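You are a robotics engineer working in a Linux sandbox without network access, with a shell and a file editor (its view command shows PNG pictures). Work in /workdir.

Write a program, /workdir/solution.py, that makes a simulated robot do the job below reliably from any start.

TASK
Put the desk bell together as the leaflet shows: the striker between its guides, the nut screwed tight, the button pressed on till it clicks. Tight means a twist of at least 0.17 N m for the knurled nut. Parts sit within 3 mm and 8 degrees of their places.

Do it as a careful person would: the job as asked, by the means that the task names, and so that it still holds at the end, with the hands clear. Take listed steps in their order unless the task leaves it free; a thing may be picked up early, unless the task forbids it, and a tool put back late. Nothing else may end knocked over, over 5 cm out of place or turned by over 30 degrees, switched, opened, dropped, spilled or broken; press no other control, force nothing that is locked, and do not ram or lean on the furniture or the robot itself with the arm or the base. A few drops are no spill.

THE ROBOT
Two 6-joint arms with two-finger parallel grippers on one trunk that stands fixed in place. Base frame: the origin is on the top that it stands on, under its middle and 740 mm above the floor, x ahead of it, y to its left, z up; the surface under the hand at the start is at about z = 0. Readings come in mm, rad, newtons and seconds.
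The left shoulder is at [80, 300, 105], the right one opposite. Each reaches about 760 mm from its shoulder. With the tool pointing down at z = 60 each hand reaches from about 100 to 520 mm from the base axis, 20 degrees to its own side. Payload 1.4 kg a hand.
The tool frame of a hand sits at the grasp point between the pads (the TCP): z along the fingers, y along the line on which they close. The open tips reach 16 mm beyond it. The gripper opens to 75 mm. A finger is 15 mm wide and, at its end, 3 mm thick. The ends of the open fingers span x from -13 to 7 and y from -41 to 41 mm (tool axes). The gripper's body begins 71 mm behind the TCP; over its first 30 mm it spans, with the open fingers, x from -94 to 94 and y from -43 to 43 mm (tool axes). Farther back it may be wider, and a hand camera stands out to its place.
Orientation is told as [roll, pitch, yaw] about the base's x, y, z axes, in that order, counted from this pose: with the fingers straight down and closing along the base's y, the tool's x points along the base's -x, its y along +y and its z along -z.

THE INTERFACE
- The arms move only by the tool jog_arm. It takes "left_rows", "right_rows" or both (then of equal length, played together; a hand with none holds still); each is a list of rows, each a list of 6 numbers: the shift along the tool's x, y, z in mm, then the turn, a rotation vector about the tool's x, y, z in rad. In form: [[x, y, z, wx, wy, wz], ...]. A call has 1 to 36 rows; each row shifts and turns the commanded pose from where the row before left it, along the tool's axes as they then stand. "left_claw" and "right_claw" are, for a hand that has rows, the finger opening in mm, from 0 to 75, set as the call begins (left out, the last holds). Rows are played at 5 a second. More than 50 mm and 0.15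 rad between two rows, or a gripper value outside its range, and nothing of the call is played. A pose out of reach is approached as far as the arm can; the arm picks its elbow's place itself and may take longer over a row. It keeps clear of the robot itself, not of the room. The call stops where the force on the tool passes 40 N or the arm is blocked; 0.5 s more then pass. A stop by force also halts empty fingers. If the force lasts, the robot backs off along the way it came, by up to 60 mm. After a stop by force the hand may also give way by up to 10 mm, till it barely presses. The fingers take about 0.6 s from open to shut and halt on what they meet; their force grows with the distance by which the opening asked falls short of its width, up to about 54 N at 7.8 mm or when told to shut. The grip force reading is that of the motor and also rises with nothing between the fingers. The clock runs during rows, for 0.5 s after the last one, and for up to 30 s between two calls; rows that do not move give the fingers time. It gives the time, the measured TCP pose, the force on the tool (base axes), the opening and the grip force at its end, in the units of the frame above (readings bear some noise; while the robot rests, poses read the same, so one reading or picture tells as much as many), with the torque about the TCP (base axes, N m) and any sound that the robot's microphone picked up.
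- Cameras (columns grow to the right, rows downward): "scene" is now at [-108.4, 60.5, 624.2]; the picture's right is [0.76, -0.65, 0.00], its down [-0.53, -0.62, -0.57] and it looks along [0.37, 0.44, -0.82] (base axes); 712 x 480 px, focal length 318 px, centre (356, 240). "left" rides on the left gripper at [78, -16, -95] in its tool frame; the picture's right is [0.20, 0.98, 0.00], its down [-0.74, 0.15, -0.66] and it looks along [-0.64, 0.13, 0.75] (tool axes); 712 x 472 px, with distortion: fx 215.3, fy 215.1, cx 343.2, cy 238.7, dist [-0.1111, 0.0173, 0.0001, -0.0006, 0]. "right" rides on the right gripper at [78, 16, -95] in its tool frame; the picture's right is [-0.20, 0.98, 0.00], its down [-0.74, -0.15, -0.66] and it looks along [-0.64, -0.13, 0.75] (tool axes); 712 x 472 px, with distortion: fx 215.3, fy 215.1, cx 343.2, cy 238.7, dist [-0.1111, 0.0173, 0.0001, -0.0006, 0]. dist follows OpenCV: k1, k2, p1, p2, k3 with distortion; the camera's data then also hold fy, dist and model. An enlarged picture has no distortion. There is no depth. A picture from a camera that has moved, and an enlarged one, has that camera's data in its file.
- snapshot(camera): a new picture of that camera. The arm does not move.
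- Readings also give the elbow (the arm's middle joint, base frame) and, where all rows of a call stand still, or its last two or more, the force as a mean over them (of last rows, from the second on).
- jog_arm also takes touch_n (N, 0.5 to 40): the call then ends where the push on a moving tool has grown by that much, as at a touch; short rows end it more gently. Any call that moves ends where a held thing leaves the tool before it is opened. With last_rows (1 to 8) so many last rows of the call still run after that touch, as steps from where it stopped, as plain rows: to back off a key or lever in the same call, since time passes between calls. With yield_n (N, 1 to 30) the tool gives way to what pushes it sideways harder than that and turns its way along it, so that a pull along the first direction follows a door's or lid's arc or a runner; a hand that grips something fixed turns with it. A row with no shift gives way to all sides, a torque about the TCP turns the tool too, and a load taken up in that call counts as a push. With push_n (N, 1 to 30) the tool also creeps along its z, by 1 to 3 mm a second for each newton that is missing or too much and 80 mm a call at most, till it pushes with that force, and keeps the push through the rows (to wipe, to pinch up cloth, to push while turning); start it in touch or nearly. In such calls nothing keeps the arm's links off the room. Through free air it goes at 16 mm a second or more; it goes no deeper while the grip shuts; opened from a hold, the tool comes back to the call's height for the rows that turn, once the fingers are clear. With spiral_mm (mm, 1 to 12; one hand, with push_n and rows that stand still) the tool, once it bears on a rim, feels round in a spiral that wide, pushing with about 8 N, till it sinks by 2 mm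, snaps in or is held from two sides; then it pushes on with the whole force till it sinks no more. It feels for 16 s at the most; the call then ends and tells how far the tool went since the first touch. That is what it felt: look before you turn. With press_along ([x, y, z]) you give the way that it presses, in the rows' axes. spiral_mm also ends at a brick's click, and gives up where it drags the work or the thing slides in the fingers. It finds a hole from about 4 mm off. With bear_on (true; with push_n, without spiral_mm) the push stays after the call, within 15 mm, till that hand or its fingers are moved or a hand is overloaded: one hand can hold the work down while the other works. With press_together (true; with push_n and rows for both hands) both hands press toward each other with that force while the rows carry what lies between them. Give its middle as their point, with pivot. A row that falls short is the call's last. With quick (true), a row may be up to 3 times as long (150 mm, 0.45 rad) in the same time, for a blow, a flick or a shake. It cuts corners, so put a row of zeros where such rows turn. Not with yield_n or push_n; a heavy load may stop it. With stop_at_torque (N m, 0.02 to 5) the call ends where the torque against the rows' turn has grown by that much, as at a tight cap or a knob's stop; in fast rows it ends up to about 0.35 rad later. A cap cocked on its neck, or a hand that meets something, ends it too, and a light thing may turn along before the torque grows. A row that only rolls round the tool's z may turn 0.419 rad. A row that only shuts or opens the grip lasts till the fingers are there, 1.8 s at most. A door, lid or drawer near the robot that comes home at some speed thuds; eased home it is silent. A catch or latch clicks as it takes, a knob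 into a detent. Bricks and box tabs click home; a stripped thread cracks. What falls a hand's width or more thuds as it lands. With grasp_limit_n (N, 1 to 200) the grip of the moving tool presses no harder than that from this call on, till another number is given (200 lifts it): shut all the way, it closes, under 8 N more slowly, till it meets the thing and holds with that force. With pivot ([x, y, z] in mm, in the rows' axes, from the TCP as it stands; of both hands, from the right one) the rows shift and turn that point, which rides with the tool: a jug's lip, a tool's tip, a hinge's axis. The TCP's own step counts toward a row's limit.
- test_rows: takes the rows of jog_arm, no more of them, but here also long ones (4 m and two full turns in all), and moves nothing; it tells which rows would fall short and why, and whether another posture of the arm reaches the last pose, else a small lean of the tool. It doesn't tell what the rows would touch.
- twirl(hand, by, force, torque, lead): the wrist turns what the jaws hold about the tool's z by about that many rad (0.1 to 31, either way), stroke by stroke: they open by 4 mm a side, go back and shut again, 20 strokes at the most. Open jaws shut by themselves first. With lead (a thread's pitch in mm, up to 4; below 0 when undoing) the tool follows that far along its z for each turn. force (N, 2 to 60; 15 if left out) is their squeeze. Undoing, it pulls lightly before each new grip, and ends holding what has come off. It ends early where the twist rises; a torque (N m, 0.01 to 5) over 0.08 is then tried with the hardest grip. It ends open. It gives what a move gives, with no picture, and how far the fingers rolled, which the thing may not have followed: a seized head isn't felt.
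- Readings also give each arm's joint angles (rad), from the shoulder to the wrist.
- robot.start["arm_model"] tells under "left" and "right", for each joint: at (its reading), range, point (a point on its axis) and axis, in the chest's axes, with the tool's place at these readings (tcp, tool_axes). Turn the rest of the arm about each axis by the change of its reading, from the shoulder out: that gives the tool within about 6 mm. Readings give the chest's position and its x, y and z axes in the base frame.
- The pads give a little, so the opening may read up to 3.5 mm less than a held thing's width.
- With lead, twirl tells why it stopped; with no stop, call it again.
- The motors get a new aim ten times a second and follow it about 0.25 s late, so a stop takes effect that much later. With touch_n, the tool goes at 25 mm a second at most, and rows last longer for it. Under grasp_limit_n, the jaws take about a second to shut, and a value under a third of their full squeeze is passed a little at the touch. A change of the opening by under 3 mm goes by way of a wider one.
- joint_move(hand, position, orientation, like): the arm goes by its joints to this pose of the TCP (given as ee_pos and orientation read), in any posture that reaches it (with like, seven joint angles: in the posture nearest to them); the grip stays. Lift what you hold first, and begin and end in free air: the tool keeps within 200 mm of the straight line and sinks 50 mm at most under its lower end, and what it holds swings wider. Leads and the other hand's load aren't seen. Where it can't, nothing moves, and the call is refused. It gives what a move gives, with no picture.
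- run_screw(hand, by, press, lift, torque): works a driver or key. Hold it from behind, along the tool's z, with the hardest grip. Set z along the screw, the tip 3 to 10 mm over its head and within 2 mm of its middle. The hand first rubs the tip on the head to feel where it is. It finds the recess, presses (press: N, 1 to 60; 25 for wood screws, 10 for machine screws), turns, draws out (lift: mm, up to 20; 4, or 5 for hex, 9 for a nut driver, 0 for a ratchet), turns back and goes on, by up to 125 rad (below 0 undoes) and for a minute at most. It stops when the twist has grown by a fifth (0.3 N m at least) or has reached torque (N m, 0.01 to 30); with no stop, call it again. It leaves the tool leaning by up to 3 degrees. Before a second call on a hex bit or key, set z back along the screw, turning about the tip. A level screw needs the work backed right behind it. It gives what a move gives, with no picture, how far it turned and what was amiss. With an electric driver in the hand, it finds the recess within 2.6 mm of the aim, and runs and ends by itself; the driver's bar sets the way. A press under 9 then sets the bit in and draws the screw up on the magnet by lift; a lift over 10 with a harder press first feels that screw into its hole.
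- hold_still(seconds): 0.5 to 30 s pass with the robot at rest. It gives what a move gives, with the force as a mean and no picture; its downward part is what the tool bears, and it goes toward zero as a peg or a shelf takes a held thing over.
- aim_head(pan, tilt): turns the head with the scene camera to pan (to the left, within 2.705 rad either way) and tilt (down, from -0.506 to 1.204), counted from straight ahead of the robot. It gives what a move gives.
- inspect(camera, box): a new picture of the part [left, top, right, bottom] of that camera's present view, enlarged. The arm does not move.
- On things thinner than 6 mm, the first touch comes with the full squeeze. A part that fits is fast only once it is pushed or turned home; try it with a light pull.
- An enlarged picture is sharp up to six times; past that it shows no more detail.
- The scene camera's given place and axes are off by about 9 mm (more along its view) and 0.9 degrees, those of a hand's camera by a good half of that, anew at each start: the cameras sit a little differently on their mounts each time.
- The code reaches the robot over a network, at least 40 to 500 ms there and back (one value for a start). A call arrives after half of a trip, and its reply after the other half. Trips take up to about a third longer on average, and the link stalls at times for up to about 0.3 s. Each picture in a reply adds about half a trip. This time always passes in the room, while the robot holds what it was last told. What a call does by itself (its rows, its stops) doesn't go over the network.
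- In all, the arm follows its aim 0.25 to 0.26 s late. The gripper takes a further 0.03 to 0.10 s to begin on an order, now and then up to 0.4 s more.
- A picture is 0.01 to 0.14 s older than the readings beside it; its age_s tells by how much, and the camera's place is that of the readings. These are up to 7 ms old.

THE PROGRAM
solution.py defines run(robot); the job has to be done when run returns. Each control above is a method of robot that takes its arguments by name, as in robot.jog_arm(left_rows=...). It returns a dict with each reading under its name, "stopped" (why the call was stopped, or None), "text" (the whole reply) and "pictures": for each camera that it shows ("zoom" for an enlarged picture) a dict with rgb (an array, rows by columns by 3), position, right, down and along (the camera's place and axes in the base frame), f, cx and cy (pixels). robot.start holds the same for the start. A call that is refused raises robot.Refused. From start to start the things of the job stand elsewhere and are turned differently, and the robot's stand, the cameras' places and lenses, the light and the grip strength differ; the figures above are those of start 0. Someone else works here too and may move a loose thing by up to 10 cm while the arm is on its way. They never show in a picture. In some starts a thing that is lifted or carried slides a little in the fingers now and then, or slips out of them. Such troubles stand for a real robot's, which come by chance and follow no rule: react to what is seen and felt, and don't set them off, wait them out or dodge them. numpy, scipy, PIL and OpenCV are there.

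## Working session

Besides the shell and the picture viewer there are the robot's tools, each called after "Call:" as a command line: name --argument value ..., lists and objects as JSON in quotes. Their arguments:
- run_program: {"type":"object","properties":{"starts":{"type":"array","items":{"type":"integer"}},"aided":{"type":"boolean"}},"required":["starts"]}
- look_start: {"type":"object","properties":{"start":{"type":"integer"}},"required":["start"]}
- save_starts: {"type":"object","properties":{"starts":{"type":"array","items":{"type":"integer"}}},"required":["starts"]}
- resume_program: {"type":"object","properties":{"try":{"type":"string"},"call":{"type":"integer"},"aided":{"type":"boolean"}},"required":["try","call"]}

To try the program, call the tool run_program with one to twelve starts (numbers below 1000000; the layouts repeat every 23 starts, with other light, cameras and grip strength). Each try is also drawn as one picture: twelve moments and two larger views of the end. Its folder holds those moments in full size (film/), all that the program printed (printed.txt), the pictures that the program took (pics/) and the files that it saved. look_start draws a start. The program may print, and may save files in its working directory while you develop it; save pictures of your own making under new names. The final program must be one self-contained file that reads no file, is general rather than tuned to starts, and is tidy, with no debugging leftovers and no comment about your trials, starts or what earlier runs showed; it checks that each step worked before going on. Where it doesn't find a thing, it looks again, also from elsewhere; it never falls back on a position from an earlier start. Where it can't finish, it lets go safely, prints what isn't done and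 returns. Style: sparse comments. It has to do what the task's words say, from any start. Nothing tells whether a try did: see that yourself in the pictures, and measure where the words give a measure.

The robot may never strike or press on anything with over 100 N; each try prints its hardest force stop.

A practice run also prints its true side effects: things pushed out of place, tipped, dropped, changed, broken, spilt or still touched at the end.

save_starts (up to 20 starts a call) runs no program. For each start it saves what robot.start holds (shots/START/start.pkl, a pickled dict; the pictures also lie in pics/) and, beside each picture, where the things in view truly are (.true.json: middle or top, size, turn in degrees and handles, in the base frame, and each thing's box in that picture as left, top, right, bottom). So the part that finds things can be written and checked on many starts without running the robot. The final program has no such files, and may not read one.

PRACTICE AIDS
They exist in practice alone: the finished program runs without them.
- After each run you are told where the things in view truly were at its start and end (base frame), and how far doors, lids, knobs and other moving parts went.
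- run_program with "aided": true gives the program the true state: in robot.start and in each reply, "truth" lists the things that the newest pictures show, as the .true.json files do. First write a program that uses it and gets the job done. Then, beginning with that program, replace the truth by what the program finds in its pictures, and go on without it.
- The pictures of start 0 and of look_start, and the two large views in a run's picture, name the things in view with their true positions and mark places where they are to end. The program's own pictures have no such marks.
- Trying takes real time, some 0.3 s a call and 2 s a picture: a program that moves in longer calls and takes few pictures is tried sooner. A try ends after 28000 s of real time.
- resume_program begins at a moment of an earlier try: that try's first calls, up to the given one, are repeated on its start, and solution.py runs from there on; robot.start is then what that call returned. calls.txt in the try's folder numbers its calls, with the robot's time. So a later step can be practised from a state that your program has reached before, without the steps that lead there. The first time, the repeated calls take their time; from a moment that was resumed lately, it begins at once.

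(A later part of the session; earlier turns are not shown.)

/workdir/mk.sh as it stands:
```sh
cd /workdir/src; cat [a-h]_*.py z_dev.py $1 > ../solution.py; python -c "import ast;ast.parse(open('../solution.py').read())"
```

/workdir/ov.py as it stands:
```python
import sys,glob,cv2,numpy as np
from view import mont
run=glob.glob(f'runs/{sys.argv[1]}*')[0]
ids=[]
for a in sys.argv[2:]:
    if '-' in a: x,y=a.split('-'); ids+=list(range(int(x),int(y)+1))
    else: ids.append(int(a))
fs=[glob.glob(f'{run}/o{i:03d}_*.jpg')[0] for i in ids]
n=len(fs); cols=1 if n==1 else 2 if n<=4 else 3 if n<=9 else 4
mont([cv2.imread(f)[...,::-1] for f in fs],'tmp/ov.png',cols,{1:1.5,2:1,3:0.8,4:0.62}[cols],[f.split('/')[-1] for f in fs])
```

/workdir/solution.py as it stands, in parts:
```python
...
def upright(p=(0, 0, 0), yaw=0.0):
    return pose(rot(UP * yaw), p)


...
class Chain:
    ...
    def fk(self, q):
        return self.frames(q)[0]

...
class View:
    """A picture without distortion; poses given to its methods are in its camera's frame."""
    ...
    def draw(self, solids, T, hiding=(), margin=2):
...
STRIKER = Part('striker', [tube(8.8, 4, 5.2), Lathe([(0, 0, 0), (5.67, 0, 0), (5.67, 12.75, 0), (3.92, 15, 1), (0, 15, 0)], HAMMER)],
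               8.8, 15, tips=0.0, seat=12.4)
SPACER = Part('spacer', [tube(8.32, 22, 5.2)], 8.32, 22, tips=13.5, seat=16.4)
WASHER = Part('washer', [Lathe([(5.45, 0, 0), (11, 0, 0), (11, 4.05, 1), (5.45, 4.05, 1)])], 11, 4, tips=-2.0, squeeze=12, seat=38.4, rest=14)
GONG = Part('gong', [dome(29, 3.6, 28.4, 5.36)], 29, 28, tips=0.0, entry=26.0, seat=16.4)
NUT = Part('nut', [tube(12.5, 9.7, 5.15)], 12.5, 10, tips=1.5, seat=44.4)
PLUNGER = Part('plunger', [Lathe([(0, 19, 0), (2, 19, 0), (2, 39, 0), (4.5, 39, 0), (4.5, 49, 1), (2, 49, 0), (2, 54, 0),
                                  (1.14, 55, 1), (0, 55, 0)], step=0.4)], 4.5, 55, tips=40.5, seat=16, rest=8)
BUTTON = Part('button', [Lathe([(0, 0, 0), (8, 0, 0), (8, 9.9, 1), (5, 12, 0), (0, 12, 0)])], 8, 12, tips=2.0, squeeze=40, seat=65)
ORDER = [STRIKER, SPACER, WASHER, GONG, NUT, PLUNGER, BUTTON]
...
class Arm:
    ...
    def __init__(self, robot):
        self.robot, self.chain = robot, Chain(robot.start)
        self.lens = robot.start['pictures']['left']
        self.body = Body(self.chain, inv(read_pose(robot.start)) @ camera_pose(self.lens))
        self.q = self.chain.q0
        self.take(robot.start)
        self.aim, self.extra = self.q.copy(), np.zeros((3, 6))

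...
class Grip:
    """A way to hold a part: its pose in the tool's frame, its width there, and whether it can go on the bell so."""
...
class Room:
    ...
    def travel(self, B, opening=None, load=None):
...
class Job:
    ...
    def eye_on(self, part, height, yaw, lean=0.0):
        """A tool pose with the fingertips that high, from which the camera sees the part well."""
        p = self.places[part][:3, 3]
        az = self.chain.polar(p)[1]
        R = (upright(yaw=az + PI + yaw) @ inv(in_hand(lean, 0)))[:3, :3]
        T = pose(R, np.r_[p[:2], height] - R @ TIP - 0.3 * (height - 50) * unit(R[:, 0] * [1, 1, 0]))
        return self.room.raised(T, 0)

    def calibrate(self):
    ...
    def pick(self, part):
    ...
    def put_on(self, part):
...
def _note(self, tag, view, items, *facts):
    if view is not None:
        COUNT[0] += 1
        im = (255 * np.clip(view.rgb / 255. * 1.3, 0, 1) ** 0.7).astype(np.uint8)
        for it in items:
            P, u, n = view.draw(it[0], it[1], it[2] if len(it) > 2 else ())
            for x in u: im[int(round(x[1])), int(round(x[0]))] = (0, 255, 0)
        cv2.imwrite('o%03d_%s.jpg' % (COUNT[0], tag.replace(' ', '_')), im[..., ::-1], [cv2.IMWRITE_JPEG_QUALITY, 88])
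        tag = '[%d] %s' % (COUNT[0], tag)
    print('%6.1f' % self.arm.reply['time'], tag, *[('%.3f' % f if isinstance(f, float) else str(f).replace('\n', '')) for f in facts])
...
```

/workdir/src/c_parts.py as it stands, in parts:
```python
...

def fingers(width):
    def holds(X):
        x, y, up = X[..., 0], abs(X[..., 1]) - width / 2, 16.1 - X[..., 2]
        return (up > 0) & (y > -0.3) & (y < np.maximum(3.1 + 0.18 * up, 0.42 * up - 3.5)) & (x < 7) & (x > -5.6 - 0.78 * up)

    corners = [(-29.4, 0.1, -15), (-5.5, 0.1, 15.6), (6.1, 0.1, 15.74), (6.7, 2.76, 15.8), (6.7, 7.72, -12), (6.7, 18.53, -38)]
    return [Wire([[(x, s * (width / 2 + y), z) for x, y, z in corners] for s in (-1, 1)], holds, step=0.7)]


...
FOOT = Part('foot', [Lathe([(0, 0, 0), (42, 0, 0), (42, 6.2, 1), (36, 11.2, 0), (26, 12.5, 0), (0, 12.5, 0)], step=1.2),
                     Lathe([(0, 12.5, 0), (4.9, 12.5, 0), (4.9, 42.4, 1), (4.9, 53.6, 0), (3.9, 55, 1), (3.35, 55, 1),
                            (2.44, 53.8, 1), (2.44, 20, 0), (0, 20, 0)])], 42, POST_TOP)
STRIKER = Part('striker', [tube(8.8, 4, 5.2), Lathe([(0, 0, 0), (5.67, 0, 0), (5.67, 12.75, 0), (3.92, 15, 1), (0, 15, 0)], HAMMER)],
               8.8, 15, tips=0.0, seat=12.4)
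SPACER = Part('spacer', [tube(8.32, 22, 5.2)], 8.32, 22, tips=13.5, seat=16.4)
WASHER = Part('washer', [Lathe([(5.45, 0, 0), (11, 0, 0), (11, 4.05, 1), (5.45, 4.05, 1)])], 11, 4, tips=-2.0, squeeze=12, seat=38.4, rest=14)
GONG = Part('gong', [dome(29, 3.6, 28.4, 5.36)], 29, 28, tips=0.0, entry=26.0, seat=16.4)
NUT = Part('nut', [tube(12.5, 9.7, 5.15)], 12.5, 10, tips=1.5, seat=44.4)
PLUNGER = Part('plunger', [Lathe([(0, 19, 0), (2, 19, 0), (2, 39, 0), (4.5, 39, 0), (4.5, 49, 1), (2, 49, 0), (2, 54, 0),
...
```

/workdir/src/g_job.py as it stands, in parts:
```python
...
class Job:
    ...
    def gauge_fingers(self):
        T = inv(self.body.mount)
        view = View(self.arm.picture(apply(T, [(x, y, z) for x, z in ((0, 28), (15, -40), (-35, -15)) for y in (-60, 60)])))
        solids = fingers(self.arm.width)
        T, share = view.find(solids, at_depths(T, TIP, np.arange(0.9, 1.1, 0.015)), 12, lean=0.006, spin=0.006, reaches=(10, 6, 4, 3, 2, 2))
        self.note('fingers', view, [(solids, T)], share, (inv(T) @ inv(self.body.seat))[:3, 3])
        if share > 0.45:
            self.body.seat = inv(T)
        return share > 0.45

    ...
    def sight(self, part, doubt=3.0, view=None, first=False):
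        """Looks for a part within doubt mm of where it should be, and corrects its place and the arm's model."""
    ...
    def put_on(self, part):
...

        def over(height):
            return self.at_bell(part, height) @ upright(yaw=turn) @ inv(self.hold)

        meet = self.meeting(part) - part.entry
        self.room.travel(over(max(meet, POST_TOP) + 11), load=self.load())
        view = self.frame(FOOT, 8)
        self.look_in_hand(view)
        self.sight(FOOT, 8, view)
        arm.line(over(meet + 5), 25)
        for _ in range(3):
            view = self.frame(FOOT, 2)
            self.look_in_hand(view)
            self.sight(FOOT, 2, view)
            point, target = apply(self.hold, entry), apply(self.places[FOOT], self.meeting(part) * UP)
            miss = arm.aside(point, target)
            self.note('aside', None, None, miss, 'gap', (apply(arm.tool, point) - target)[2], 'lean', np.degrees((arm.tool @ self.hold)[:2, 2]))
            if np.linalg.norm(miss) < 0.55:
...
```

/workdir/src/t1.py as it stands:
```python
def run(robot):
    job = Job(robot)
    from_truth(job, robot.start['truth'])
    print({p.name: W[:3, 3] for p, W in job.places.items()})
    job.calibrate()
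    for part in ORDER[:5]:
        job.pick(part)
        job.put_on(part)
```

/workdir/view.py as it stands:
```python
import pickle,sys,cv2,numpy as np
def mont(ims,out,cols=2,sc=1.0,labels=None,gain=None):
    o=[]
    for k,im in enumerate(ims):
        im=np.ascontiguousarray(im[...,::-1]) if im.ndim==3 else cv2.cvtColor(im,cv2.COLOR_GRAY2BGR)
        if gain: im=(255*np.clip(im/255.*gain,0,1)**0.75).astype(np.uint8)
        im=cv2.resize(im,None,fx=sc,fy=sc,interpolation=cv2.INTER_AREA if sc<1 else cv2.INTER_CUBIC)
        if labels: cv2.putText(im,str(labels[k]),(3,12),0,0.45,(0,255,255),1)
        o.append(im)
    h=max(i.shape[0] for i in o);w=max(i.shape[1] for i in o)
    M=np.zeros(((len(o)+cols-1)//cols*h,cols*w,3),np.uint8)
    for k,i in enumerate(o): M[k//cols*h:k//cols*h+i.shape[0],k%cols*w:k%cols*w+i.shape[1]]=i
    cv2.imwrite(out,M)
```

View /workdir/tmp/ov.png

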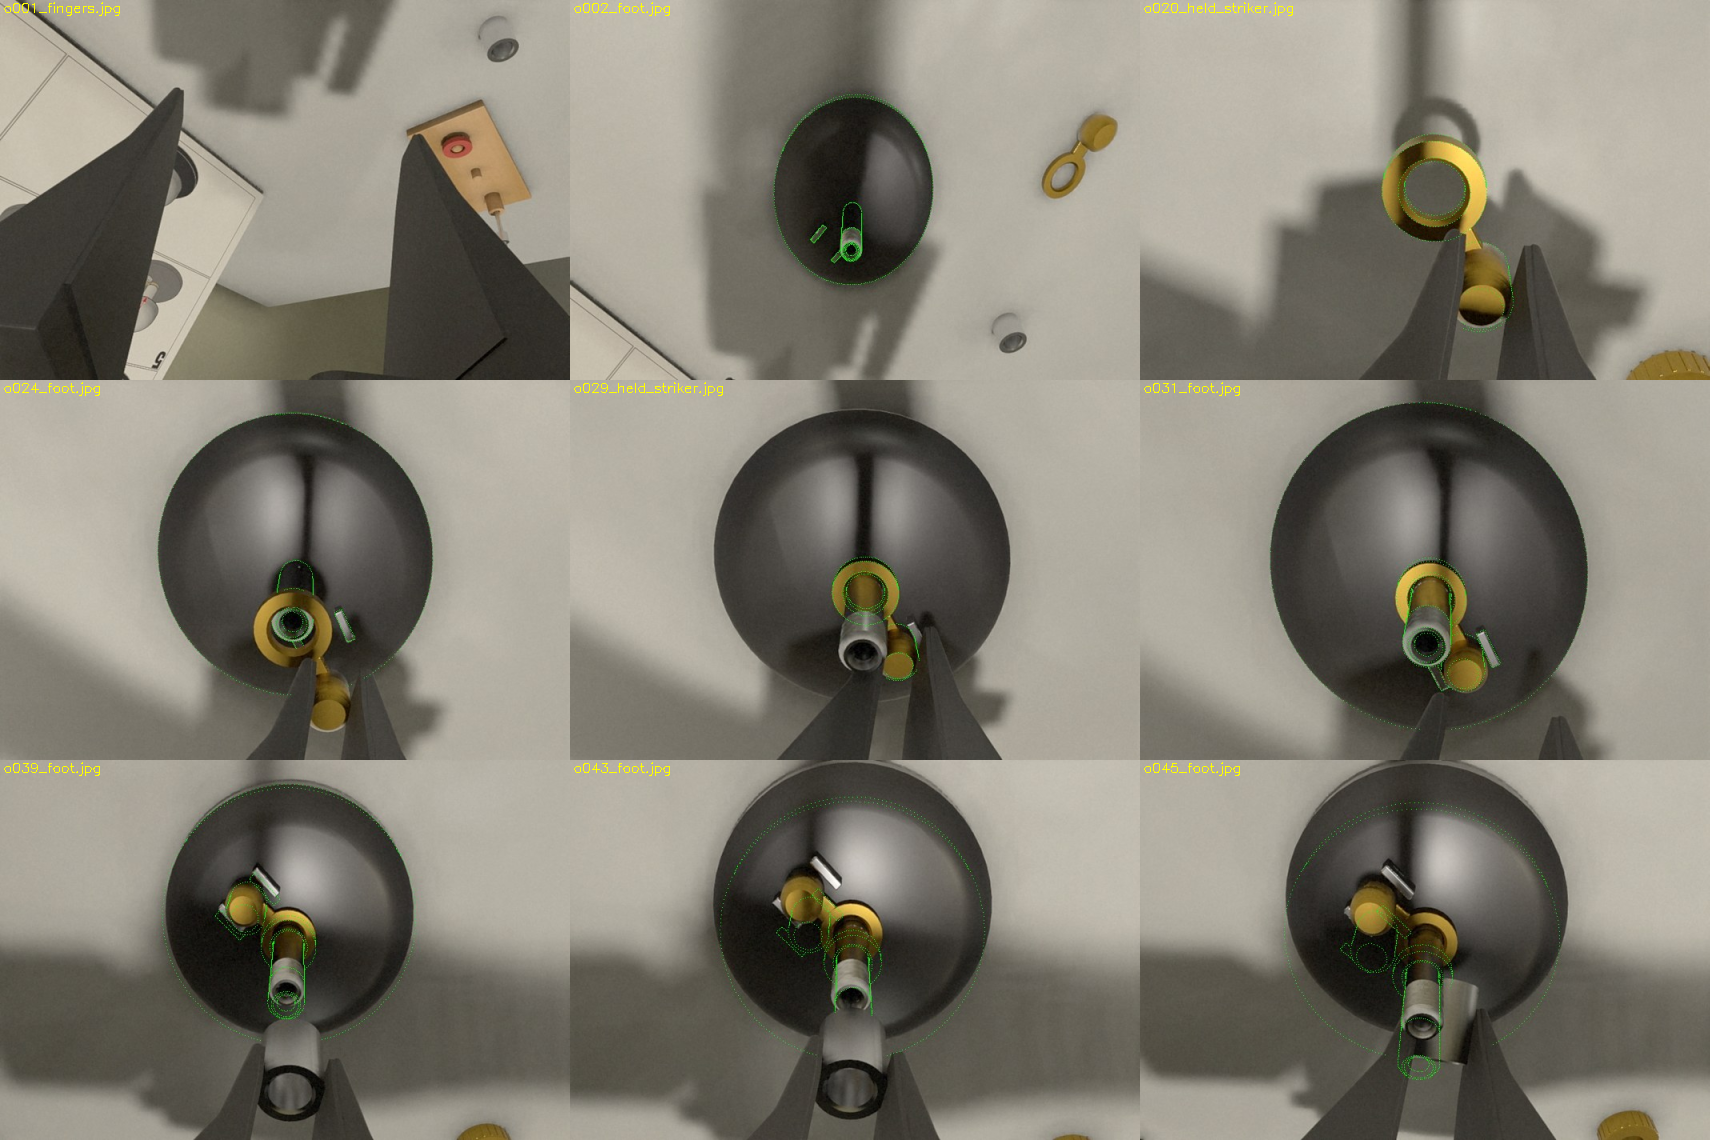

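```bash
cd /workdir/src && python - <<'E'
import re
s=open('c_parts.py').read()
s=s.replace('''def fingers(width):
    def holds(X):
        x, y, up = X[..., 0], abs(X[..., 1]) - width / 2, 16.1 - X[..., 2]
        return (up > 0) & (y > -0.3) & (y < np.maximum(3.1 + 0.18 * up, 0.42 * up - 3.5)) & (x < 7) & (x > -5.6 - 0.78 * up)
''','''def fingers(width, margin=0.4):
    def holds(X):
        x, y, up = X[..., 0], abs(X[..., 1]) - width / 2, 15.7 - X[..., 2]
        return np.min([up, y - 0.1, np.maximum(2.7 + 0.178 * up, 0.415 * up - 3.8) - y, 6.7 - x, 0.8 * x + 4.4 + 0.62 * up], 0) > -margin
''')
s=s.replace('seat=12.4','seat=13').replace('tips=13.5, seat=16.4','tips=13.5, seat=17').replace('seat=38.4','seat=39').replace('entry=26.0, seat=16.4','entry=26.0, seat=17').replace('seat=44.4','seat=45')
open('c_parts.py','w').write(s)
s=open('g_job.py').read()
s=s.replace("solids = fingers(self.arm.width)\n","solids = fingers(self.arm.width, -0.15)\n")
s=s.replace('''            self.sight(FOOT, 8, view)
''','''XX''')
s=s.replace('''        self.sight(FOOT, 8, view)
''','''        self.sight(FOOT, 8, view) or self.sight(FOOT, 20)
''')
open('g_job.py','w').write(s)
E
cd .. && sh mk.sh t1.py
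```

```text
(no output)
```

Call:
run_program --starts '[0]' --aided true

```text
start 0: the program ran to its end; ended at 238 s after 170 calls; force stops 0; side effects: bell nut is still touched; picture: runs/013_start0/film.png
truly, at the start (base frame, mm): bell foot middle [376.0, 316.0, 28.0], turned -31.0 degrees; bell striker middle [333.0, 417.0, 8.0], turned 178.0 degrees; bell spacer middle [422.0, 439.0, 11.0], turned 176.0 degrees; fibre washer middle [515.0, 464.0, 16.0], turned -131.0 degrees; bell gong middle [199.0, 180.0, 14.0], turned 120.0 degrees; bell plunger middle [581.0, 539.0, 36.0], turned -131.0 degrees; knurled nut middle [257.0, 392.0, 5.0], turned -163.0 degrees; bell button middle [155.0, 297.0, 6.0], turned 129.0 degrees; bell leaflet middle [563.0, 111.0, 133.0], turned -135.0 degrees; bell parts board middle [548.0, 502.0, 13.0], turned -131.0 degrees
truly, at the end (base frame, mm): bell foot middle [375.0, 316.0, 28.0], turned -31.0 degrees; bell striker middle [381.0, 312.0, 20.0], turned -32.0 degrees; bell spacer middle [375.0, 316.0, 28.0], turned -89.0 degrees; fibre washer middle [375.0, 316.0, 41.0], turned 103.0 degrees; bell gong middle [375.0, 316.0, 31.0], turned -87.0 degrees; bell plunger middle [581.0, 539.0, 36.0], turned -131.0 degrees; knurled nut middle [375.0, 316.0, 56.0], turned -89.0 degrees; bell button middle [155.0, 297.0, 6.0], turned 129.0 degrees; bell parts board middle [548.0, 502.0, 13.0], turned -131.0 degrees; bell leaflet middle [563.0, 111.0, 133.0], turned -135.0 degrees
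-31.399 moved [ 0.06  0.05 -0.  ] sur 1.185 scale 0.999
 190.9 aside [-0.03  0.48] gap 5.761 lean [ 0.8  -0.72]
 193.3 [74] held gong 0.676 d [0.31 0.17 0.49] [ 0.09  0.13 -0.  ] y -0.238 scale 1.005
 193.3 [75] foot 0.694 True [376.98 316.09  -0.06] -31.399 moved [ 0.07 -0.28  0.01] sur 9.103 scale 1.002
 193.3 entered [ 0.17 -0.82 -4.71] [-0.1, -0.5, 0.4]
 195.7 [76] held gong 0.648 d [0.13 0.09 0.28] [ 0.05  0.04 -0.  ] y -0.214 scale 1.003
 195.7 [77] foot 0.634 True [377.05 316.57  -0.05] -31.399 moved [0.07 0.48 0.01] sur 13.079 scale 0.997
 195.7 seated [ 1.17 -0.95 20.2 ] 17 [2.3, -0.1, 2.1]
 199.2 [78] foot 0.571 True [377.27 316.47  -0.07] -31.399 moved [ 0.21 -0.1  -0.02] sur 2.981 scale 1.000
 199.2 grip nut 0 25.000 [-0.45  0.05  2.21  0.88  1.57  0.05]
 206.8 [79] nut 0.824 True [257.2  393.33  -0.03] -163.000 moved [ 0.2   1.33 -0.03] sur 1.224 scale 0.992
 208.6 [80] nut 0.852 True [257.49 393.29  -0.07] -163.000 moved [ 0.29 -0.04 -0.04] sur 1.925 scale 0.991
 210.1 [81] nut 0.844 True [257.51 393.74  -0.11] -163.000 moved [ 0.02  0.45 -0.03] sur 6.092 scale 0.991
 210.1 miss [-0.91  0.7  -3.32]
 215.7 miss [-1.57  1.56 -0.8 ]
 216.7 [82] nut 0.866 True [257.78 393.68  -0.14] -163.000 moved [ 0.27 -0.06 -0.03] sur 1.255 scale 0.994
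 216.7 before [ 0.   -0.39 -1.06] [ -0.05   0.43 -18.06]
 220.4 shut 24.100 16.800
 220.4 [83] held nut 0.872 d [-0.47 -0.2  -0.54] [-0.4   0.15  0.  ] y 0.048 scale 0.994
 222.7 [84] held nut 0.845 d [-0.34 -0.18 -0.55] [0.01 0.13 0.  ] y 0.064 scale 0.995
 228.3 [85] held nut 0.797 d [-0.21 -0.13 -0.26] [ 0.11 -0.18  0.  ] y 0.072 scale 0.997
 228.3 [86] foot 0.590 True [377.92 317.3   -0.08] -31.399 moved [ 0.65  0.83 -0.01] sur 2.093 scale 0.998
 230.3 [87] held nut 0.820 d [-0.05 -0.04 -0.12] [ 0.02 -0.13  0.  ] y 0.066 scale 0.999
 230.3 [88] foot 0.571 True [377.45 317.76  -0.1 ] -31.399 moved [-0.47  0.45 -0.02] sur 9.568 scale 0.999
 230.3 aside [-0.62  1.31] gap 4.323 lean [-0.24 -0.15]
 235.7 centred [-0.04  0.56]
 235.7 [89] held nut 0.816 d [-0.02 -0.03 -0.04] [ 0.05 -0.03  0.  ] y 0.075 scale 1.000
 235.7 [90] foot 0.590 True [377.6  317.44  -0.09] -31.399 moved [ 0.15 -0.32  0.  ] sur 7.898 scale 1.001
 235.7 aside [0.16 0.09] gap 4.458 lean [-0.33 -0.33]
 237.6 [91] held nut 0.750 d [0.12 0.09 0.18] [ 0.07 -0.24  0.  ] y 0.023 scale 1.002
 237.6 [92] foot 0.565 True [377.45 317.12  -0.12] -31.399 moved [-0.15 -0.32 -0.02] sur 5.356 scale 1.000
 237.6 entered [-0.31 -0.07 -4.71] [-3.5, -0.3, 0.0]
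```

```bash
cd /workdir && grep -v vote runs/013_start0/printed.txt | cut -c1-200
```

```text
{'foot': array([376., 316.,   0.]), 'striker': array([340.5 , 416.74,   0.  ]), 'spacer': array([422., 439.,   0.]), 'washer': array([515., 464.,  14.]), 'gong': array([199., 180.,   0.]), 'plunger': 
   1.3 [1] fingers 0.881 [-4.65  0.84  2.86]
   1.3 [2] foot 0.749 True [381.25 317.06   0.  ] -28.736 moved [5.25 1.06 0.  ] sur 1.163 scale 1.000
   4.9 [3] foot 0.693 True [378.66 316.83   0.  ] -30.049 moved [-2.59 -0.22 -0.  ] sur 4.283 scale 0.998
   8.0 [4] foot 0.754 True [380.36 317.01  -0.01] -30.627 moved [ 1.7   0.18 -0.01] sur 6.728 scale 0.999
  10.4 [5] foot 0.727 True [380.84 317.53  -0.01] -30.992 moved [0.48 0.51 0.  ] sur 5.624 scale 0.998
  14.7 [6] foot 0.757 True [379.41 317.61  -0.01] -31.090 moved [-1.43  0.09  0.  ] sur 1.647 scale 0.999
  18.7 [7] foot 0.711 True [379.49 317.75  -0.02] -31.161 moved [ 0.08  0.14 -0.  ] sur 1.340 scale 0.999
  21.4 [8] foot 0.701 True [380.96 318.31  -0.02] -31.233 moved [ 1.47  0.57 -0.  ] sur 4.250 scale 1.000
  21.4 body [  0.1   -3.38 -16.65 -18.1    4.32 -44.53   0.     0.76   1.94   5.92   7.33   0.   441.33  54.32  30.66  83.52  73.5   37.54   0.72  -0.2    0.28   1.36  -1.32   0.33  -0.91  -2.52   0.2
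  21.4 grip striker -0.150 11.340 [-0.66  0.05  2.23  0.83  1.43  1.83]
  31.7 [9] striker 0.533 True [345.06 420.13   0.08] 179.322 moved [4.57 3.39 0.08] sur 10.229 scale 1.021
  33.3 [10] striker 0.624 True [344.08 419.73   0.14] 178.793 moved [-0.98 -0.4   0.06] sur 8.101 scale 1.018
  34.9 [11] striker 0.627 True [343.86 419.34   0.17] 178.657 moved [-0.23 -0.38  0.03] sur 3.211 scale 1.011
  34.9 miss [ 1.25  1.44 -1.49]
  38.5 miss [-1.01 -1.07 -1.2 ]
  40.7 miss [-0.32 -0.51 -0.7 ]
  40.7 [12] striker 0.648 True [343.7  419.52   0.19] 178.900 moved [-0.16  0.17  0.02] sur 10.548 scale 1.008
  40.7 before [-0.8  -0.61  0.12] [-0.28  0.3  -0.68]
  44.1 shut 9.900 18.500
  44.1 [13] held striker 0.718 d [-0.76 -0.29  1.1 ] [-0.57 -0.4   0.88] y -10.985 scale 1.010
  45.8 [14] held striker 0.701 d [-0.26  0.12  0.73] [-0.41 -0.17  0.19] y -11.002 scale 1.006
  57.4 [15] held striker 0.740 d [-0.22  0.09  0.7 ] [0.09 0.03 0.43] y -11.057 scale 1.006
  57.4 [16] foot 0.766 True [378.05 320.28   0.01] -31.274 moved [-2.91  1.97  0.03] sur 0.489 scale 1.000
  59.2 [17] held striker 0.730 d [-0.25  0.15  0.77] [-0.11  0.12 -0.07] y -11.037 scale 1.006
  59.2 [18] foot 0.652 True [378.43 320.41   0.03] -31.305 moved [0.39 0.12 0.02] sur 5.977 scale 1.001
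  59.2 aside [ 2.32 -1.1 ] gap 4.462 lean [ 0.12 -0.12]
  61.7 centred [-0.05 -0.25]
  61.7 [19] held striker 0.731 d [-0.15  0.04  0.38] [-0.01  0.    0.11] y -11.063 scale 1.003
  61.7 [20] foot 0.708 True [378.6  320.38   0.02] -31.367 moved [ 0.16 -0.03 -0.01] sur 3.677 scale 0.998
  61.7 aside [ 0.37 -0.59] gap 3.781 lean [-0.22 -0.17]
  68.5 centred [ 0.03 -1.02]
  68.5 [21] held striker 0.727 d [-0.12  0.01  0.3 ] [-0.16 -0.03  0.15] y -11.118 scale 1.002
  68.5 [22] foot 0.745 True [378.56 320.48   0.02] -31.377 moved [-0.03  0.1   0.  ] sur 0.843 scale 1.001
  68.5 aside [ 0.07 -0.81] gap 4.022 lean [0.02 0.07]
  70.0 centred [ 0.02 -0.09]
  71.2 [23] held striker 0.636 d [-0.06  0.01  0.31] [-0.1  -0.19 -0.07] y -11.120 scale 1.002
  71.2 [24] foot 0.715 True [378.41 320.31   0.03] -31.405 moved [-0.15 -0.16  0.  ] sur 5.787 scale 1.000
  71.2 entered [-1.18  0.65 -5.73] [-2.3, 0.5, 0.3]
  73.4 [25] held striker 0.519 d [ 0.25 -0.16 -1.56] [ 0.   -0.04  0.62] y -11.170 scale 0.988
  73.4 [26] foot 0.680 True [378.6  320.16   0.02] -31.413 moved [ 0.19 -0.15 -0.  ] sur 2.756 scale 1.000
  73.4 yaw 0.905 [[-0.22 -0.12 24.23] [17.77  0.16 24.29]]
  75.1 [27] held striker 0.549 d [ 0.22 -0.1  -0.1 ] [-0.48 -0.46 -0.21] y -11.156 scale 0.999
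  75.1 [28] foot 0.674 True [378.54 320.2    0.01] -31.399 moved [-0.06  0.04 -0.01] sur 1.396 scale 0.998
  75.1 seated [-0.43 -0.17 14.92] 13 [0.6, -0.2, 3.0]
  78.9 [29] foot 0.555 True [378.61 320.21   0.03] -31.399 moved [0.07 0.01 0.01] sur 0.804 scale 1.001
  78.9 grip spacer 0 16.640 [-0.36  0.66  1.32  1.16  1.57 -0.04]
  84.9 [30] spacer 0.811 True [425.01 443.08   0.05] 176.000 moved [3.01 4.08 0.05] sur 4.377 scale 1.014
  86.7 [31] spacer 0.843 True [424.37 442.72   0.08] 176.000 moved [-0.64 -0.36  0.03] sur 3.086 scale 1.010
  88.2 [32] spacer 0.756 True [424.25 442.65   0.11] 176.000 moved [-0.12 -0.07  0.03] sur 2.284 scale 1.009
  88.2 miss [ 0.23  0.82 -2.17]
  89.7 miss [-0.14  0.69 -1.64]
  90.9 miss [-0.32  0.31 -1.55]
  92.1 [33] spacer 0.774 True [424.16 442.61   0.12] 176.000 moved [-0.09 -0.03  0.01] sur 0.356 scale 1.004
  92.1 before [ 0.28 -0.6  -1.28] [ -0.06   0.05 -22.41]
  95.5 shut 16.000 16.200
  95.5 [34] held spacer 0.810 d [0.2  0.35 0.42] [-0.4   0.21  0.  ] y -0.233 scale 1.004
  97.2 [35] held spacer 0.657 d [0.06 0.03 0.1 ] [0.04 0.04 0.  ] y -0.196 scale 1.001
 103.2 [36] held spacer 0.712 d [0.11 0.07 0.27] [ 0.2 -0.2  0. ] y -0.217 scale 1.002
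 103.2 [37] foot 0.612 True [380.12 318.41  -0.06] -31.399 moved [ 1.51 -1.8  -0.09] sur 1.614 scale 0.998
 105.1 [38] held spacer 0.738 d [-0.03 -0.03 -0.01] [-0.18  0.11  0.  ] y -0.173 scale 1.000
 105.1 [39] foot 0.599 True [380.43 318.7   -0.07] -31.399 moved [ 0.32  0.29 -0.02] sur 7.281 scale 0.998
 105.1 aside [ 0.18 -0.47] gap 5.362 lean [-0.1  -0.35]
 106.9 [40] held spacer 0.731 d [0.38 0.21 0.28] [ 0.83 -2.38 -0.  ] y -0.227 scale 1.004
 106.9 [41] foot 0.582 True [380.15 318.19  -0.09] -31.399 moved [-0.28 -0.51 -0.02] sur 6.216 scale 1.000
 106.9 entered [ 0.35 -0.6  -4.44] [-1.9, -0.3, 0.3]
 109.3 [42] held spacer 0.689 d [-0.22 -0.12 -0.18] [-0.32  0.47  0.  ] y -0.164 scale 0.998
 109.3 [43] foot 0.598 True [380.3  318.33  -0.12] -31.399 moved [ 0.15  0.13 -0.03] sur 4.490 scale 0.998
 109.3 seated [ 0.98 -0.42 18.48] 17 [-0.6, 0.6, 5.7]
 112.4 [44] foot 0.556 True [380.43 318.07  -0.14] -31.399 moved [ 0.13 -0.26 -0.02] sur 6.284 scale 1.000
 112.4 grip washer 0.250 22 [-0.35  0.82  1.05  1.03  1.55 -0.08]
 122.8 [45] washer 0.663 True [517.34 466.41  13.98] -131.000 moved [ 2.34  2.41 -0.02] sur 0.453 scale 0.996
 124.7 [46] washer 0.682 True [517.55 467.34  13.97] -131.000 moved [ 0.21  0.93 -0.01] sur 5.537 scale 0.995
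 126.2 [47] washer 0.702 True [517.83 467.35  13.96] -131.000 moved [ 0.27  0.   -0.01] sur 1.459 scale 0.996
 126.2 miss [-2.08  0.91 -4.65]
 131.8 miss [-2.37  1.08 -2.71]
 137.1 miss [-2.44 -0.23  1.11]
 139.4 [48] washer 0.681 True [518.29 467.17  13.96] -131.000 moved [ 0.47 -0.18 -0.  ] sur 1.603 scale 0.999
 139.4 before [-0.3   0.51  0.62] [ 1.41 -0.76  8.77]
 142.7 shut 21.100 10.600
 142.7 [49] held washer 0.668 d [ 0.33 -0.01 -0.07] [-0.38  0.09  0.  ] y 0.026 scale 1.002
 144.4 [50] held washer 0.675 d [-0.02 -0.   -0.01] [-0.02  0.05  0.  ] y 0.048 scale 1.000
 151.7 [51] held washer 0.643 d [-1.01 -0.03 -0.78] [ 0.01  0.06 -0.  ] y 0.218 scale 0.990
 151.7 [52] foot 0.640 True [378.93 319.46  -0.08] -31.399 moved [-1.5   1.39  0.06] sur 3.079 scale 0.998
 153.5 [53] held washer 0.623 d [-0.59  0.   -0.51] [0.02 0.03 0.  ] y 0.196 scale 0.994
 153.5 [54] foot 0.636 True [379.87 319.58  -0.1 ] -31.399 moved [ 0.94  0.13 -0.02] sur 18.421 scale 0.998
 153.5 aside [1.38 0.63] gap 7.217 lean [-0.17 -0.05]
 155.1 centred [ 0.04 -0.03]
 155.1 [55] held washer 0.622 d [-0.42 -0.   -0.34] [-0.02 -0.03 -0.  ] y 0.197 scale 0.996
 155.1 [56] foot 0.643 True [379.96 319.67  -0.1 ] -31.399 moved [0.09 0.09 0.01] sur 1.575 scale 1.001
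 155.1 aside [0.29 0.2 ] gap 7.357 lean [-0.62 -0.21]
 156.9 [57] held washer 0.708 d [-0.1   0.   -0.06] [-0.07  0.02 -0.  ] y 0.165 scale 0.999
 156.9 [58] foot 0.615 True [380.03 319.53  -0.11] -31.399 moved [ 0.07 -0.14 -0.01] sur 1.974 scale 0.997
 156.9 entered [-0.6  -0.57 -3.27] [-2.7, -1.2, 0.6]
 158.6 [59] held washer 0.655 d [0.35 0.02 0.28] [-0.12 -0.26  0.  ] y 0.083 scale 1.003
 158.6 [60] foot 0.590 True [379.94 319.35  -0.1 ] -31.399 moved [-0.09 -0.17  0.01] sur 2.514 scale 1.000
 158.6 seated [-0.13  0.06 39.09] 39 [5.8, -0.4, 0.6]
 161.6 [61] foot 0.584 True [380.13 319.71  -0.14] -31.399 moved [ 0.19  0.35 -0.03] sur 12.022 scale 1.001
 161.6 grip gong 0 58 [ 0.7  -0.07  2.34  0.87  1.57  0.05]
 167.8 [62] gong 0.451 True [200.28 182.45   0.17] 120.000 moved [1.28 2.45 0.17] sur 27.174 scale 1.037
 169.3 [63] gong 0.395 True [199.98 182.66   0.22] 120.000 moved [-0.29  0.2   0.05] sur 3.357 scale 1.011
 171.0 [64] gong 0.539 True [199.05 183.22   0.37] 120.000 moved [-0.94  0.56  0.15] sur 17.764 scale 1.027
 171.0 miss [-1.27  0.69 -2.79]
 172.5 miss [-0.47 -0.02  0.61]
 172.5 [65] gong 0.526 True [198.42 183.64   0.46] 120.000 moved [-0.63  0.42  0.09] sur 9.257 scale 1.021
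 172.5 before [0.49 0.36 1.14] [ -0.1    0.79 -22.52]
 175.8 shut 57.100 16.800
 175.8 [66] held gong 0.608 d [1.37 0.83 1.79] [-0.35  0.34 -0.  ] y -0.370 scale 1.021
 177.5 [67] held gong 0.582 d [1.17 0.59 1.16] [-0.31  1.22 -0.  ] y -0.271 scale 1.015
 185.6 [68] held gong 0.708 d [0.62 0.34 0.55] [-0.02  0.56  0.  ] y -0.200 scale 1.008
 185.6 [69] foot 0.645 True [376.07 316.17  -0.1 ] -31.399 moved [-4.06 -3.54  0.04] sur 13.193 scale 0.997
 188.3 [70] held gong 0.733 d [0.4  0.29 0.71] [-0.22  0.48 -0.  ] y -0.246 scale 1.008
 188.3 [71] foot 0.760 True [376.85 316.32  -0.07] -31.399 moved [0.78 0.15 0.03] sur 6.492 scale 1.001
 188.3 aside [1.82 1.36] gap 6.299 lean [ 0.41 -0.76]
 190.9 centred [0.02 0.17]
 190.9 [72] held gong 0.727 d [0.37 0.25 0.53] [-0.21  0.07  0.  ] y -0.261 scale 1.006
 190.9 [73] foot 0.745 True [376.91 316.37  -0.07] -31.399 moved [ 0.06  0.05 -0.  ] sur 1.185 scale 0.999
 190.9 aside [-0.03  0.48] gap 5.761 lean [ 0.8  -0.72]
 193.3 [74] held gong 0.676 d [0.31 0.17 0.49] [ 0.09  0.13 -0.  ] y -0.238 scale 1.005
 193.3 [75] foot 0.694 True [376.98 316.09  -0.06] -31.399 moved [ 0.07 -0.28  0.01] sur 9.103 scale 1.002
 193.3 entered [ 0.17 -0.82 -4.71] [-0.1, -0.5, 0.4]
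 195.7 [76] held gong 0.648 d [0.13 0.09 0.28] [ 0.05  0.04 -0.  ] y -0.214 scale 1.003
 195.7 [77] foot 0.634 True [377.05 316.57  -0.05] -31.399 moved [0.07 0.48 0.01] sur 13.079 scale 0.997
 195.7 seated [ 1.17 -0.95 20.2 ] 17 [2.3, -0.1, 2.1]
 199.2 [78] foot 0.571 True [377.27 316.47  -0.07] -31.399 moved [ 0.21 -0.1  -0.02] sur 2.981 scale 1.000
 199.2 grip nut 0 25.000 [-0.45  0.05  2.21  0.88  1.57  0.05]
 206.8 [79] nut 0.824 True [257.2  393.33  -0.03] -163.000 moved [ 0.2   1.33 -0.03] sur 1.224 scale 0.992
 208.6 [80] nut 0.852 True [257.49 393.29  -0.07] -163.000 moved [ 0.29 -0.04 -0.04] sur 1.925 scale 0.991
 210.1 [81] nut 0.844 True [257.51 393.74  -0.11] -163.000 moved [ 0.02  0.45 -0.03] sur 6.092 scale 0.991
 210.1 miss [-0.91  0.7  -3.32]
 215.7 miss [-1.57  1.56 -0.8 ]
 216.7 [82] nut 0.866 True [257.78 393.68  -0.14] -163.000 moved [ 0.27 -0.06 -0.03] sur 1.255 scale 0.994
 216.7 before [ 0.   -0.39 -1.06] [ -0.05   0.43 -18.06]
 220.4 shut 24.100 16.800
 220.4 [83] held nut 0.872 d [-0.47 -0.2  -0.54] [-0.4   0.15  0.  ] y 0.048 scale 0.994
 222.7 [84] held nut 0.845 d [-0.34 -0.18 -0.55] [0.01 0.13 0.  ] y 0.064 scale 0.995
 228.3 [85] held nut 0.797 d [-0.21 -0.13 -0.26] [ 0.11 -0.18  0.  ] y 0.072 scale 0.997
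 228.3 [86] foot 0.590 True [377.92 317.3   -0.08] -31.399 moved [ 0.65  0.83 -0.01] sur 2.093 scale 0.998
 230.3 [87] held nut 0.820 d [-0.05 -0.04 -0.12] [ 0.02 -0.13  0.  ] y 0.066 scale 0.999
 230.3 [88] foot 0.571 True [377.45 317.76  -0.1 ] -31.399 moved [-0.47  0.45 -0.02] sur 9.568 scale 0.999
 230.3 aside [-0.62  1.31] gap 4.323 lean [-0.24 -0.15]
 235.7 centred [-0.04  0.56]
 235.7 [89] held nut 0.816 d [-0.02 -0.03 -0.04] [ 0.05 -0.03  0.  ] y 0.075 scale 1.000
 235.7 [90] foot 0.590 True [377.6  317.44  -0.09] -31.399 moved [ 0.15 -0.32  0.  ] sur 7.898 scale 1.001
 235.7 aside [0.16 0.09] gap 4.458 lean [-0.33 -0.33]
 237.6 [91] held nut 0.750 d [0.12 0.09 0.18] [ 0.07 -0.24  0.  ] y 0.023 scale 1.002
 237.6 [92] foot 0.565 True [377.45 317.12  -0.12] -31.399 moved [-0.15 -0.32 -0.02] sur 5.356 scale 1.000
 237.6 entered [-0.31 -0.07 -4.71] [-3.5, -0.3, 0.0]
```

```bash
cd /workdir && python ov.py 013 12 14 64 65 67 72 78 90 92
```

```text
(no output)
```

View /workdir/tmp/ov.png

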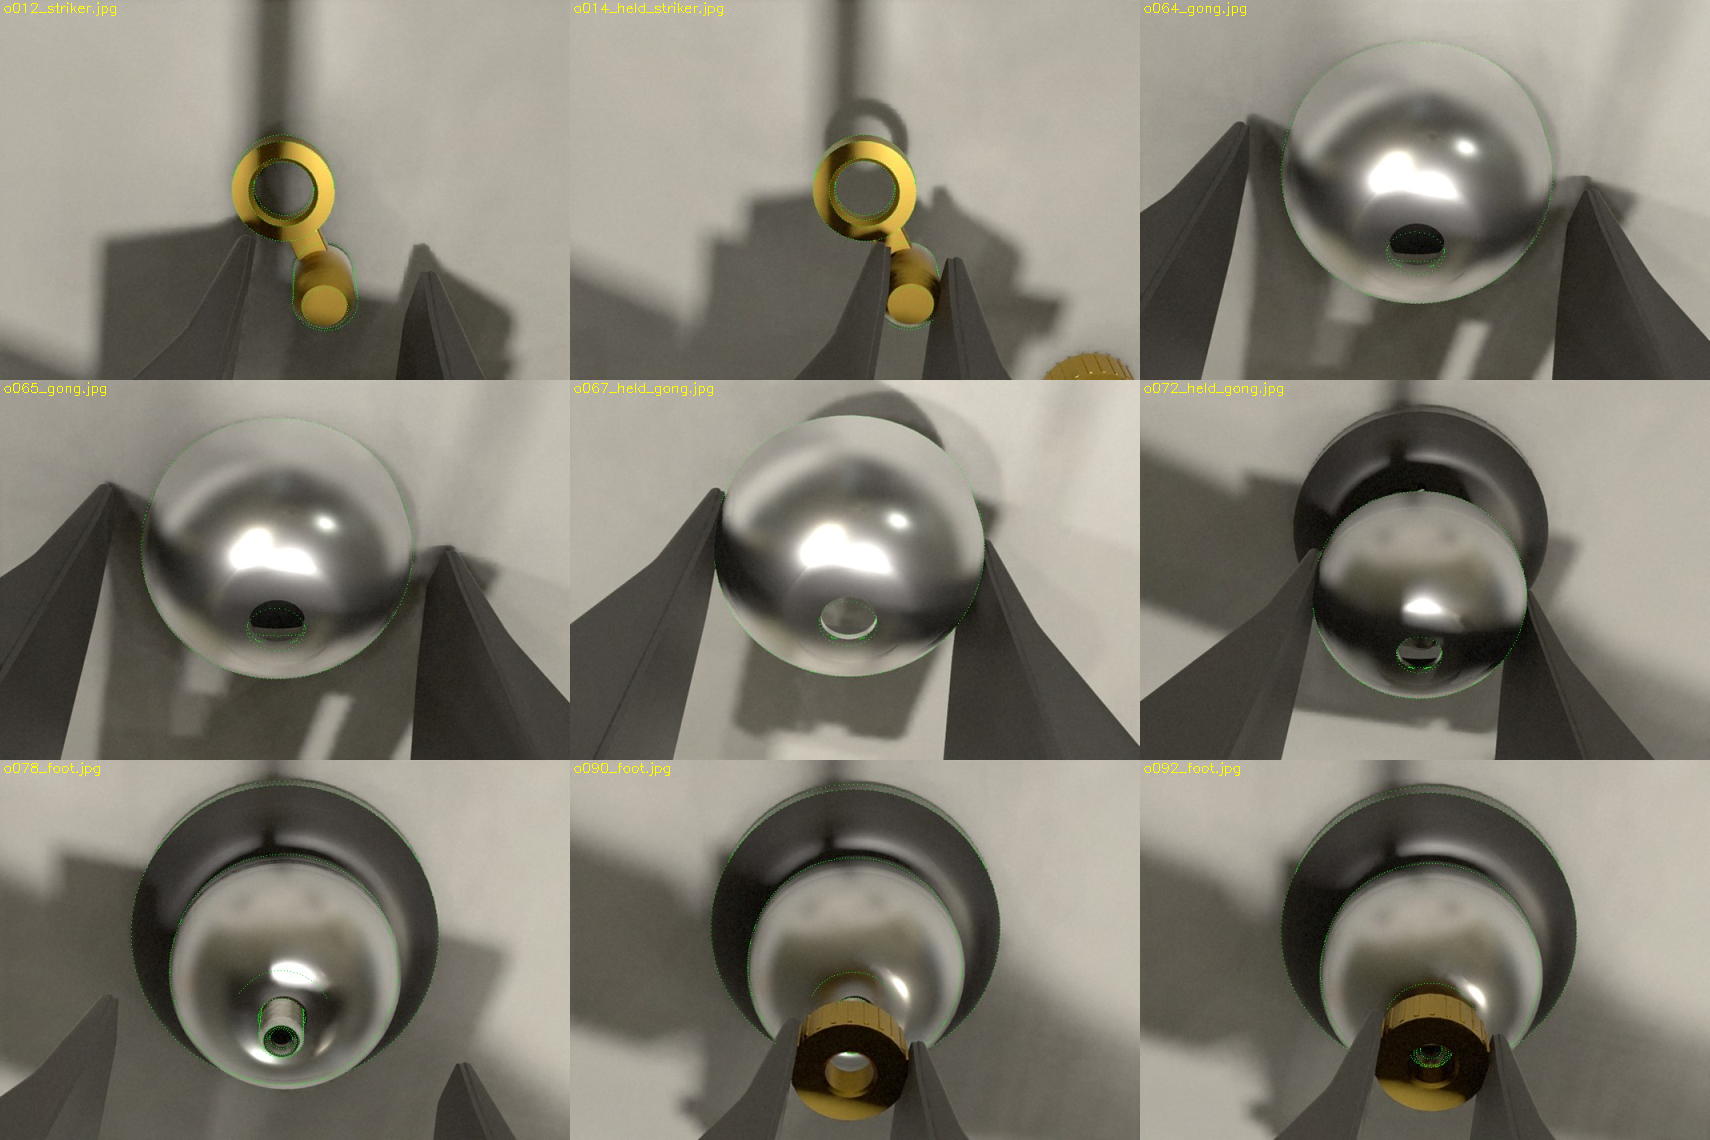

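```bash
cd /workdir/src && cat > z_dev.py <<'E'


import pickle, time, base64, zlib
np.set_printoptions(precision=2, suppress=True, linewidth=200)
COUNT, LOG = [0], []
class Counting:
    def __init__(self, robot, calls=0):
        self._r, self.calls, self.zooms, self.start, self.Refused = robot, calls, 0, robot.start, robot.Refused
    def __getattr__(self, name):
        f = getattr(self._r, name)
        def g(*a, **k):
            r = f(*a, **k)
            self.calls += 1
            if name == 'inspect':
                r['pictures']['zoom']['n'] = self.zooms
                self.zooms += 1
            return r
        return g
_init = View.__init__
def _vinit(self, pic):
    _init(self, pic); self.n = pic.get('n')
View.__init__ = _vinit
def _note(self, tag, view, items, *facts):
    if view is not None:
        COUNT[0] += 1
        im = (255 * np.clip(view.rgb / 255. * 1.3, 0, 1) ** 0.7).astype(np.uint8)
        for it in items:
            P, u, n = view.draw(it[0], it[1], it[2] if len(it) > 2 else ())
            for x in u: im[int(round(x[1])), int(round(x[0]))] = (0, 255, 0)
        cv2.imwrite('o%03d_%s.jpg' % (COUNT[0], tag.replace(' ', '_')), im[..., ::-1], [cv2.IMWRITE_JPEG_QUALITY, 88])
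        LOG.append(dict(id=COUNT[0], tag=tag, n=view.n, T=items[0][1] if items else None, camera=self.arm.camera, mount=self.body.mount, width=self.arm.width, hold=self.hold,
                        held=self.held and self.held.name, places={p.name: W for p, W in self.places.items()}, built=[p.name for p in self.built], q=self.arm.q, aim=self.arm.aim))
        pickle.dump(LOG, open('fits.pkl', 'wb'))
        tag = '[%d] %s' % (COUNT[0], tag)
    print('%6.1f' % self.arm.reply['time'], tag, *[('%.3f' % f if isinstance(f, float) else str(f).replace('\n', '')) for f in facts])
Job.note = _note
NAMES = {'bell foot': FOOT, 'bell striker': STRIKER, 'bell spacer': SPACER, 'fibre washer': WASHER, 'bell gong': GONG, 'knurled nut': NUT, 'bell plunger': PLUNGER, 'bell button': BUTTON}
BY = {p.name: p for p in NAMES.values()}
def from_truth(job, truth):
    for t in truth:
        if t['name'] in NAMES:
            part = NAMES[t['name']]
            W = upright(np.r_[t['centre'][:2], part.rest], np.radians(t['yaw']))
            job.places[part] = W @ upright([-7.5, 0, 0]) if part is STRIKER else W
        if t['name'] == 'bell leaflet':
            job.room.leaflet = upright(np.r_[t['centre'][:2], 0], np.radians(t['yaw']))
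def _plain(v):
    if isinstance(v, Part): return ('PART', v.name)
    if isinstance(v, Grip): return ('GRIP', _plain(v.__dict__))
    if isinstance(v, dict): return {_plain(k): _plain(x) for k, x in v.items() if not (isinstance(k, str) and k in ('robot', 'arm', 'body', 'chain', 'room', 'places', 'pictures', 'lens', 'truth', 'scout'))}
    if isinstance(v, list): return [_plain(x) for x in v]
    return v
def _back(v):
    if isinstance(v, tuple) and len(v) == 2 and isinstance(v[0], str):
        if v[0] == 'PART': return BY[v[1]]
        g = Grip.__new__(Grip); g.__dict__.update(_back(v[1])); return g
    if isinstance(v, dict): return {_back(k): _back(x) for k, x in v.items()}
    if isinstance(v, list): return [_back(x) for x in v]
    return v
def checkpoint(job, name):
    s = _plain(job.robot.start)
    s['pictures'] = {c: dict(p, rgb=np.zeros(p['rgb'].shape, np.uint8)) for c, p in job.robot.start['pictures'].items()}
    d = dict(start=s, calls=job.robot.calls, job=_plain(job.__dict__), arm=_plain(job.arm.__dict__), body=_plain(job.body.__dict__), room=_plain(job.room.__dict__), places=_plain(job.places))
    open('cp_%s.txt' % name, 'w').write(base64.b64encode(zlib.compress(pickle.dumps(d))).decode())
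    print('checkpoint', name, 'after call', job.robot.calls)
def restore(robot, text):
    d = pickle.loads(zlib.decompress(base64.b64decode(text)))
    r = Counting(robot, d['calls']); r.start = d['start']
    job = Job(r)
    for o, k in ((job, 'job'), (job.arm, 'arm'), (job.body, 'body'), (job.room, 'room')): o.__dict__.update(_back(d[k]))
    job.places.update(_back(d['places']))
    return job
E
cat > ../mk.sh <<'E'
cd /workdir/src; cat [a-h]_*.py z_dev.py > ../solution.py
if [ -n "$2" ]; then echo "CP = '$(cat ../runs/$2*/cp_$3.txt)'" >> ../solution.py; grep "checkpoint $3" ../runs/$2*/printed.txt; fi
cat $1 >> ../solution.py; python -c "import ast;ast.parse(open('../solution.py').read())"
E
cat > t1.py <<'E'
def run(robot):
    job = Job(Counting(robot))
    from_truth(job, robot.start['truth'])
    job.calibrate()
    for part in ORDER[:5]:
        job.pick(part)
        job.put_on(part)
        checkpoint(job, part.name)
        if part is GONG:
            for height, yaw, lean in ((75, 0.9, 0), (75, 0.5, 0.35), (70, 0, 0.7), (80, -0.5, -0.3)):
                links = job.eye_on(FOOT, height, yaw, lean)
                job.room.travel(job.chain.fk(links), 75)
                job.sight(FOOT, 5)
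E
cd .. && sh mk.sh t1.py
```

```text
(no output)
```

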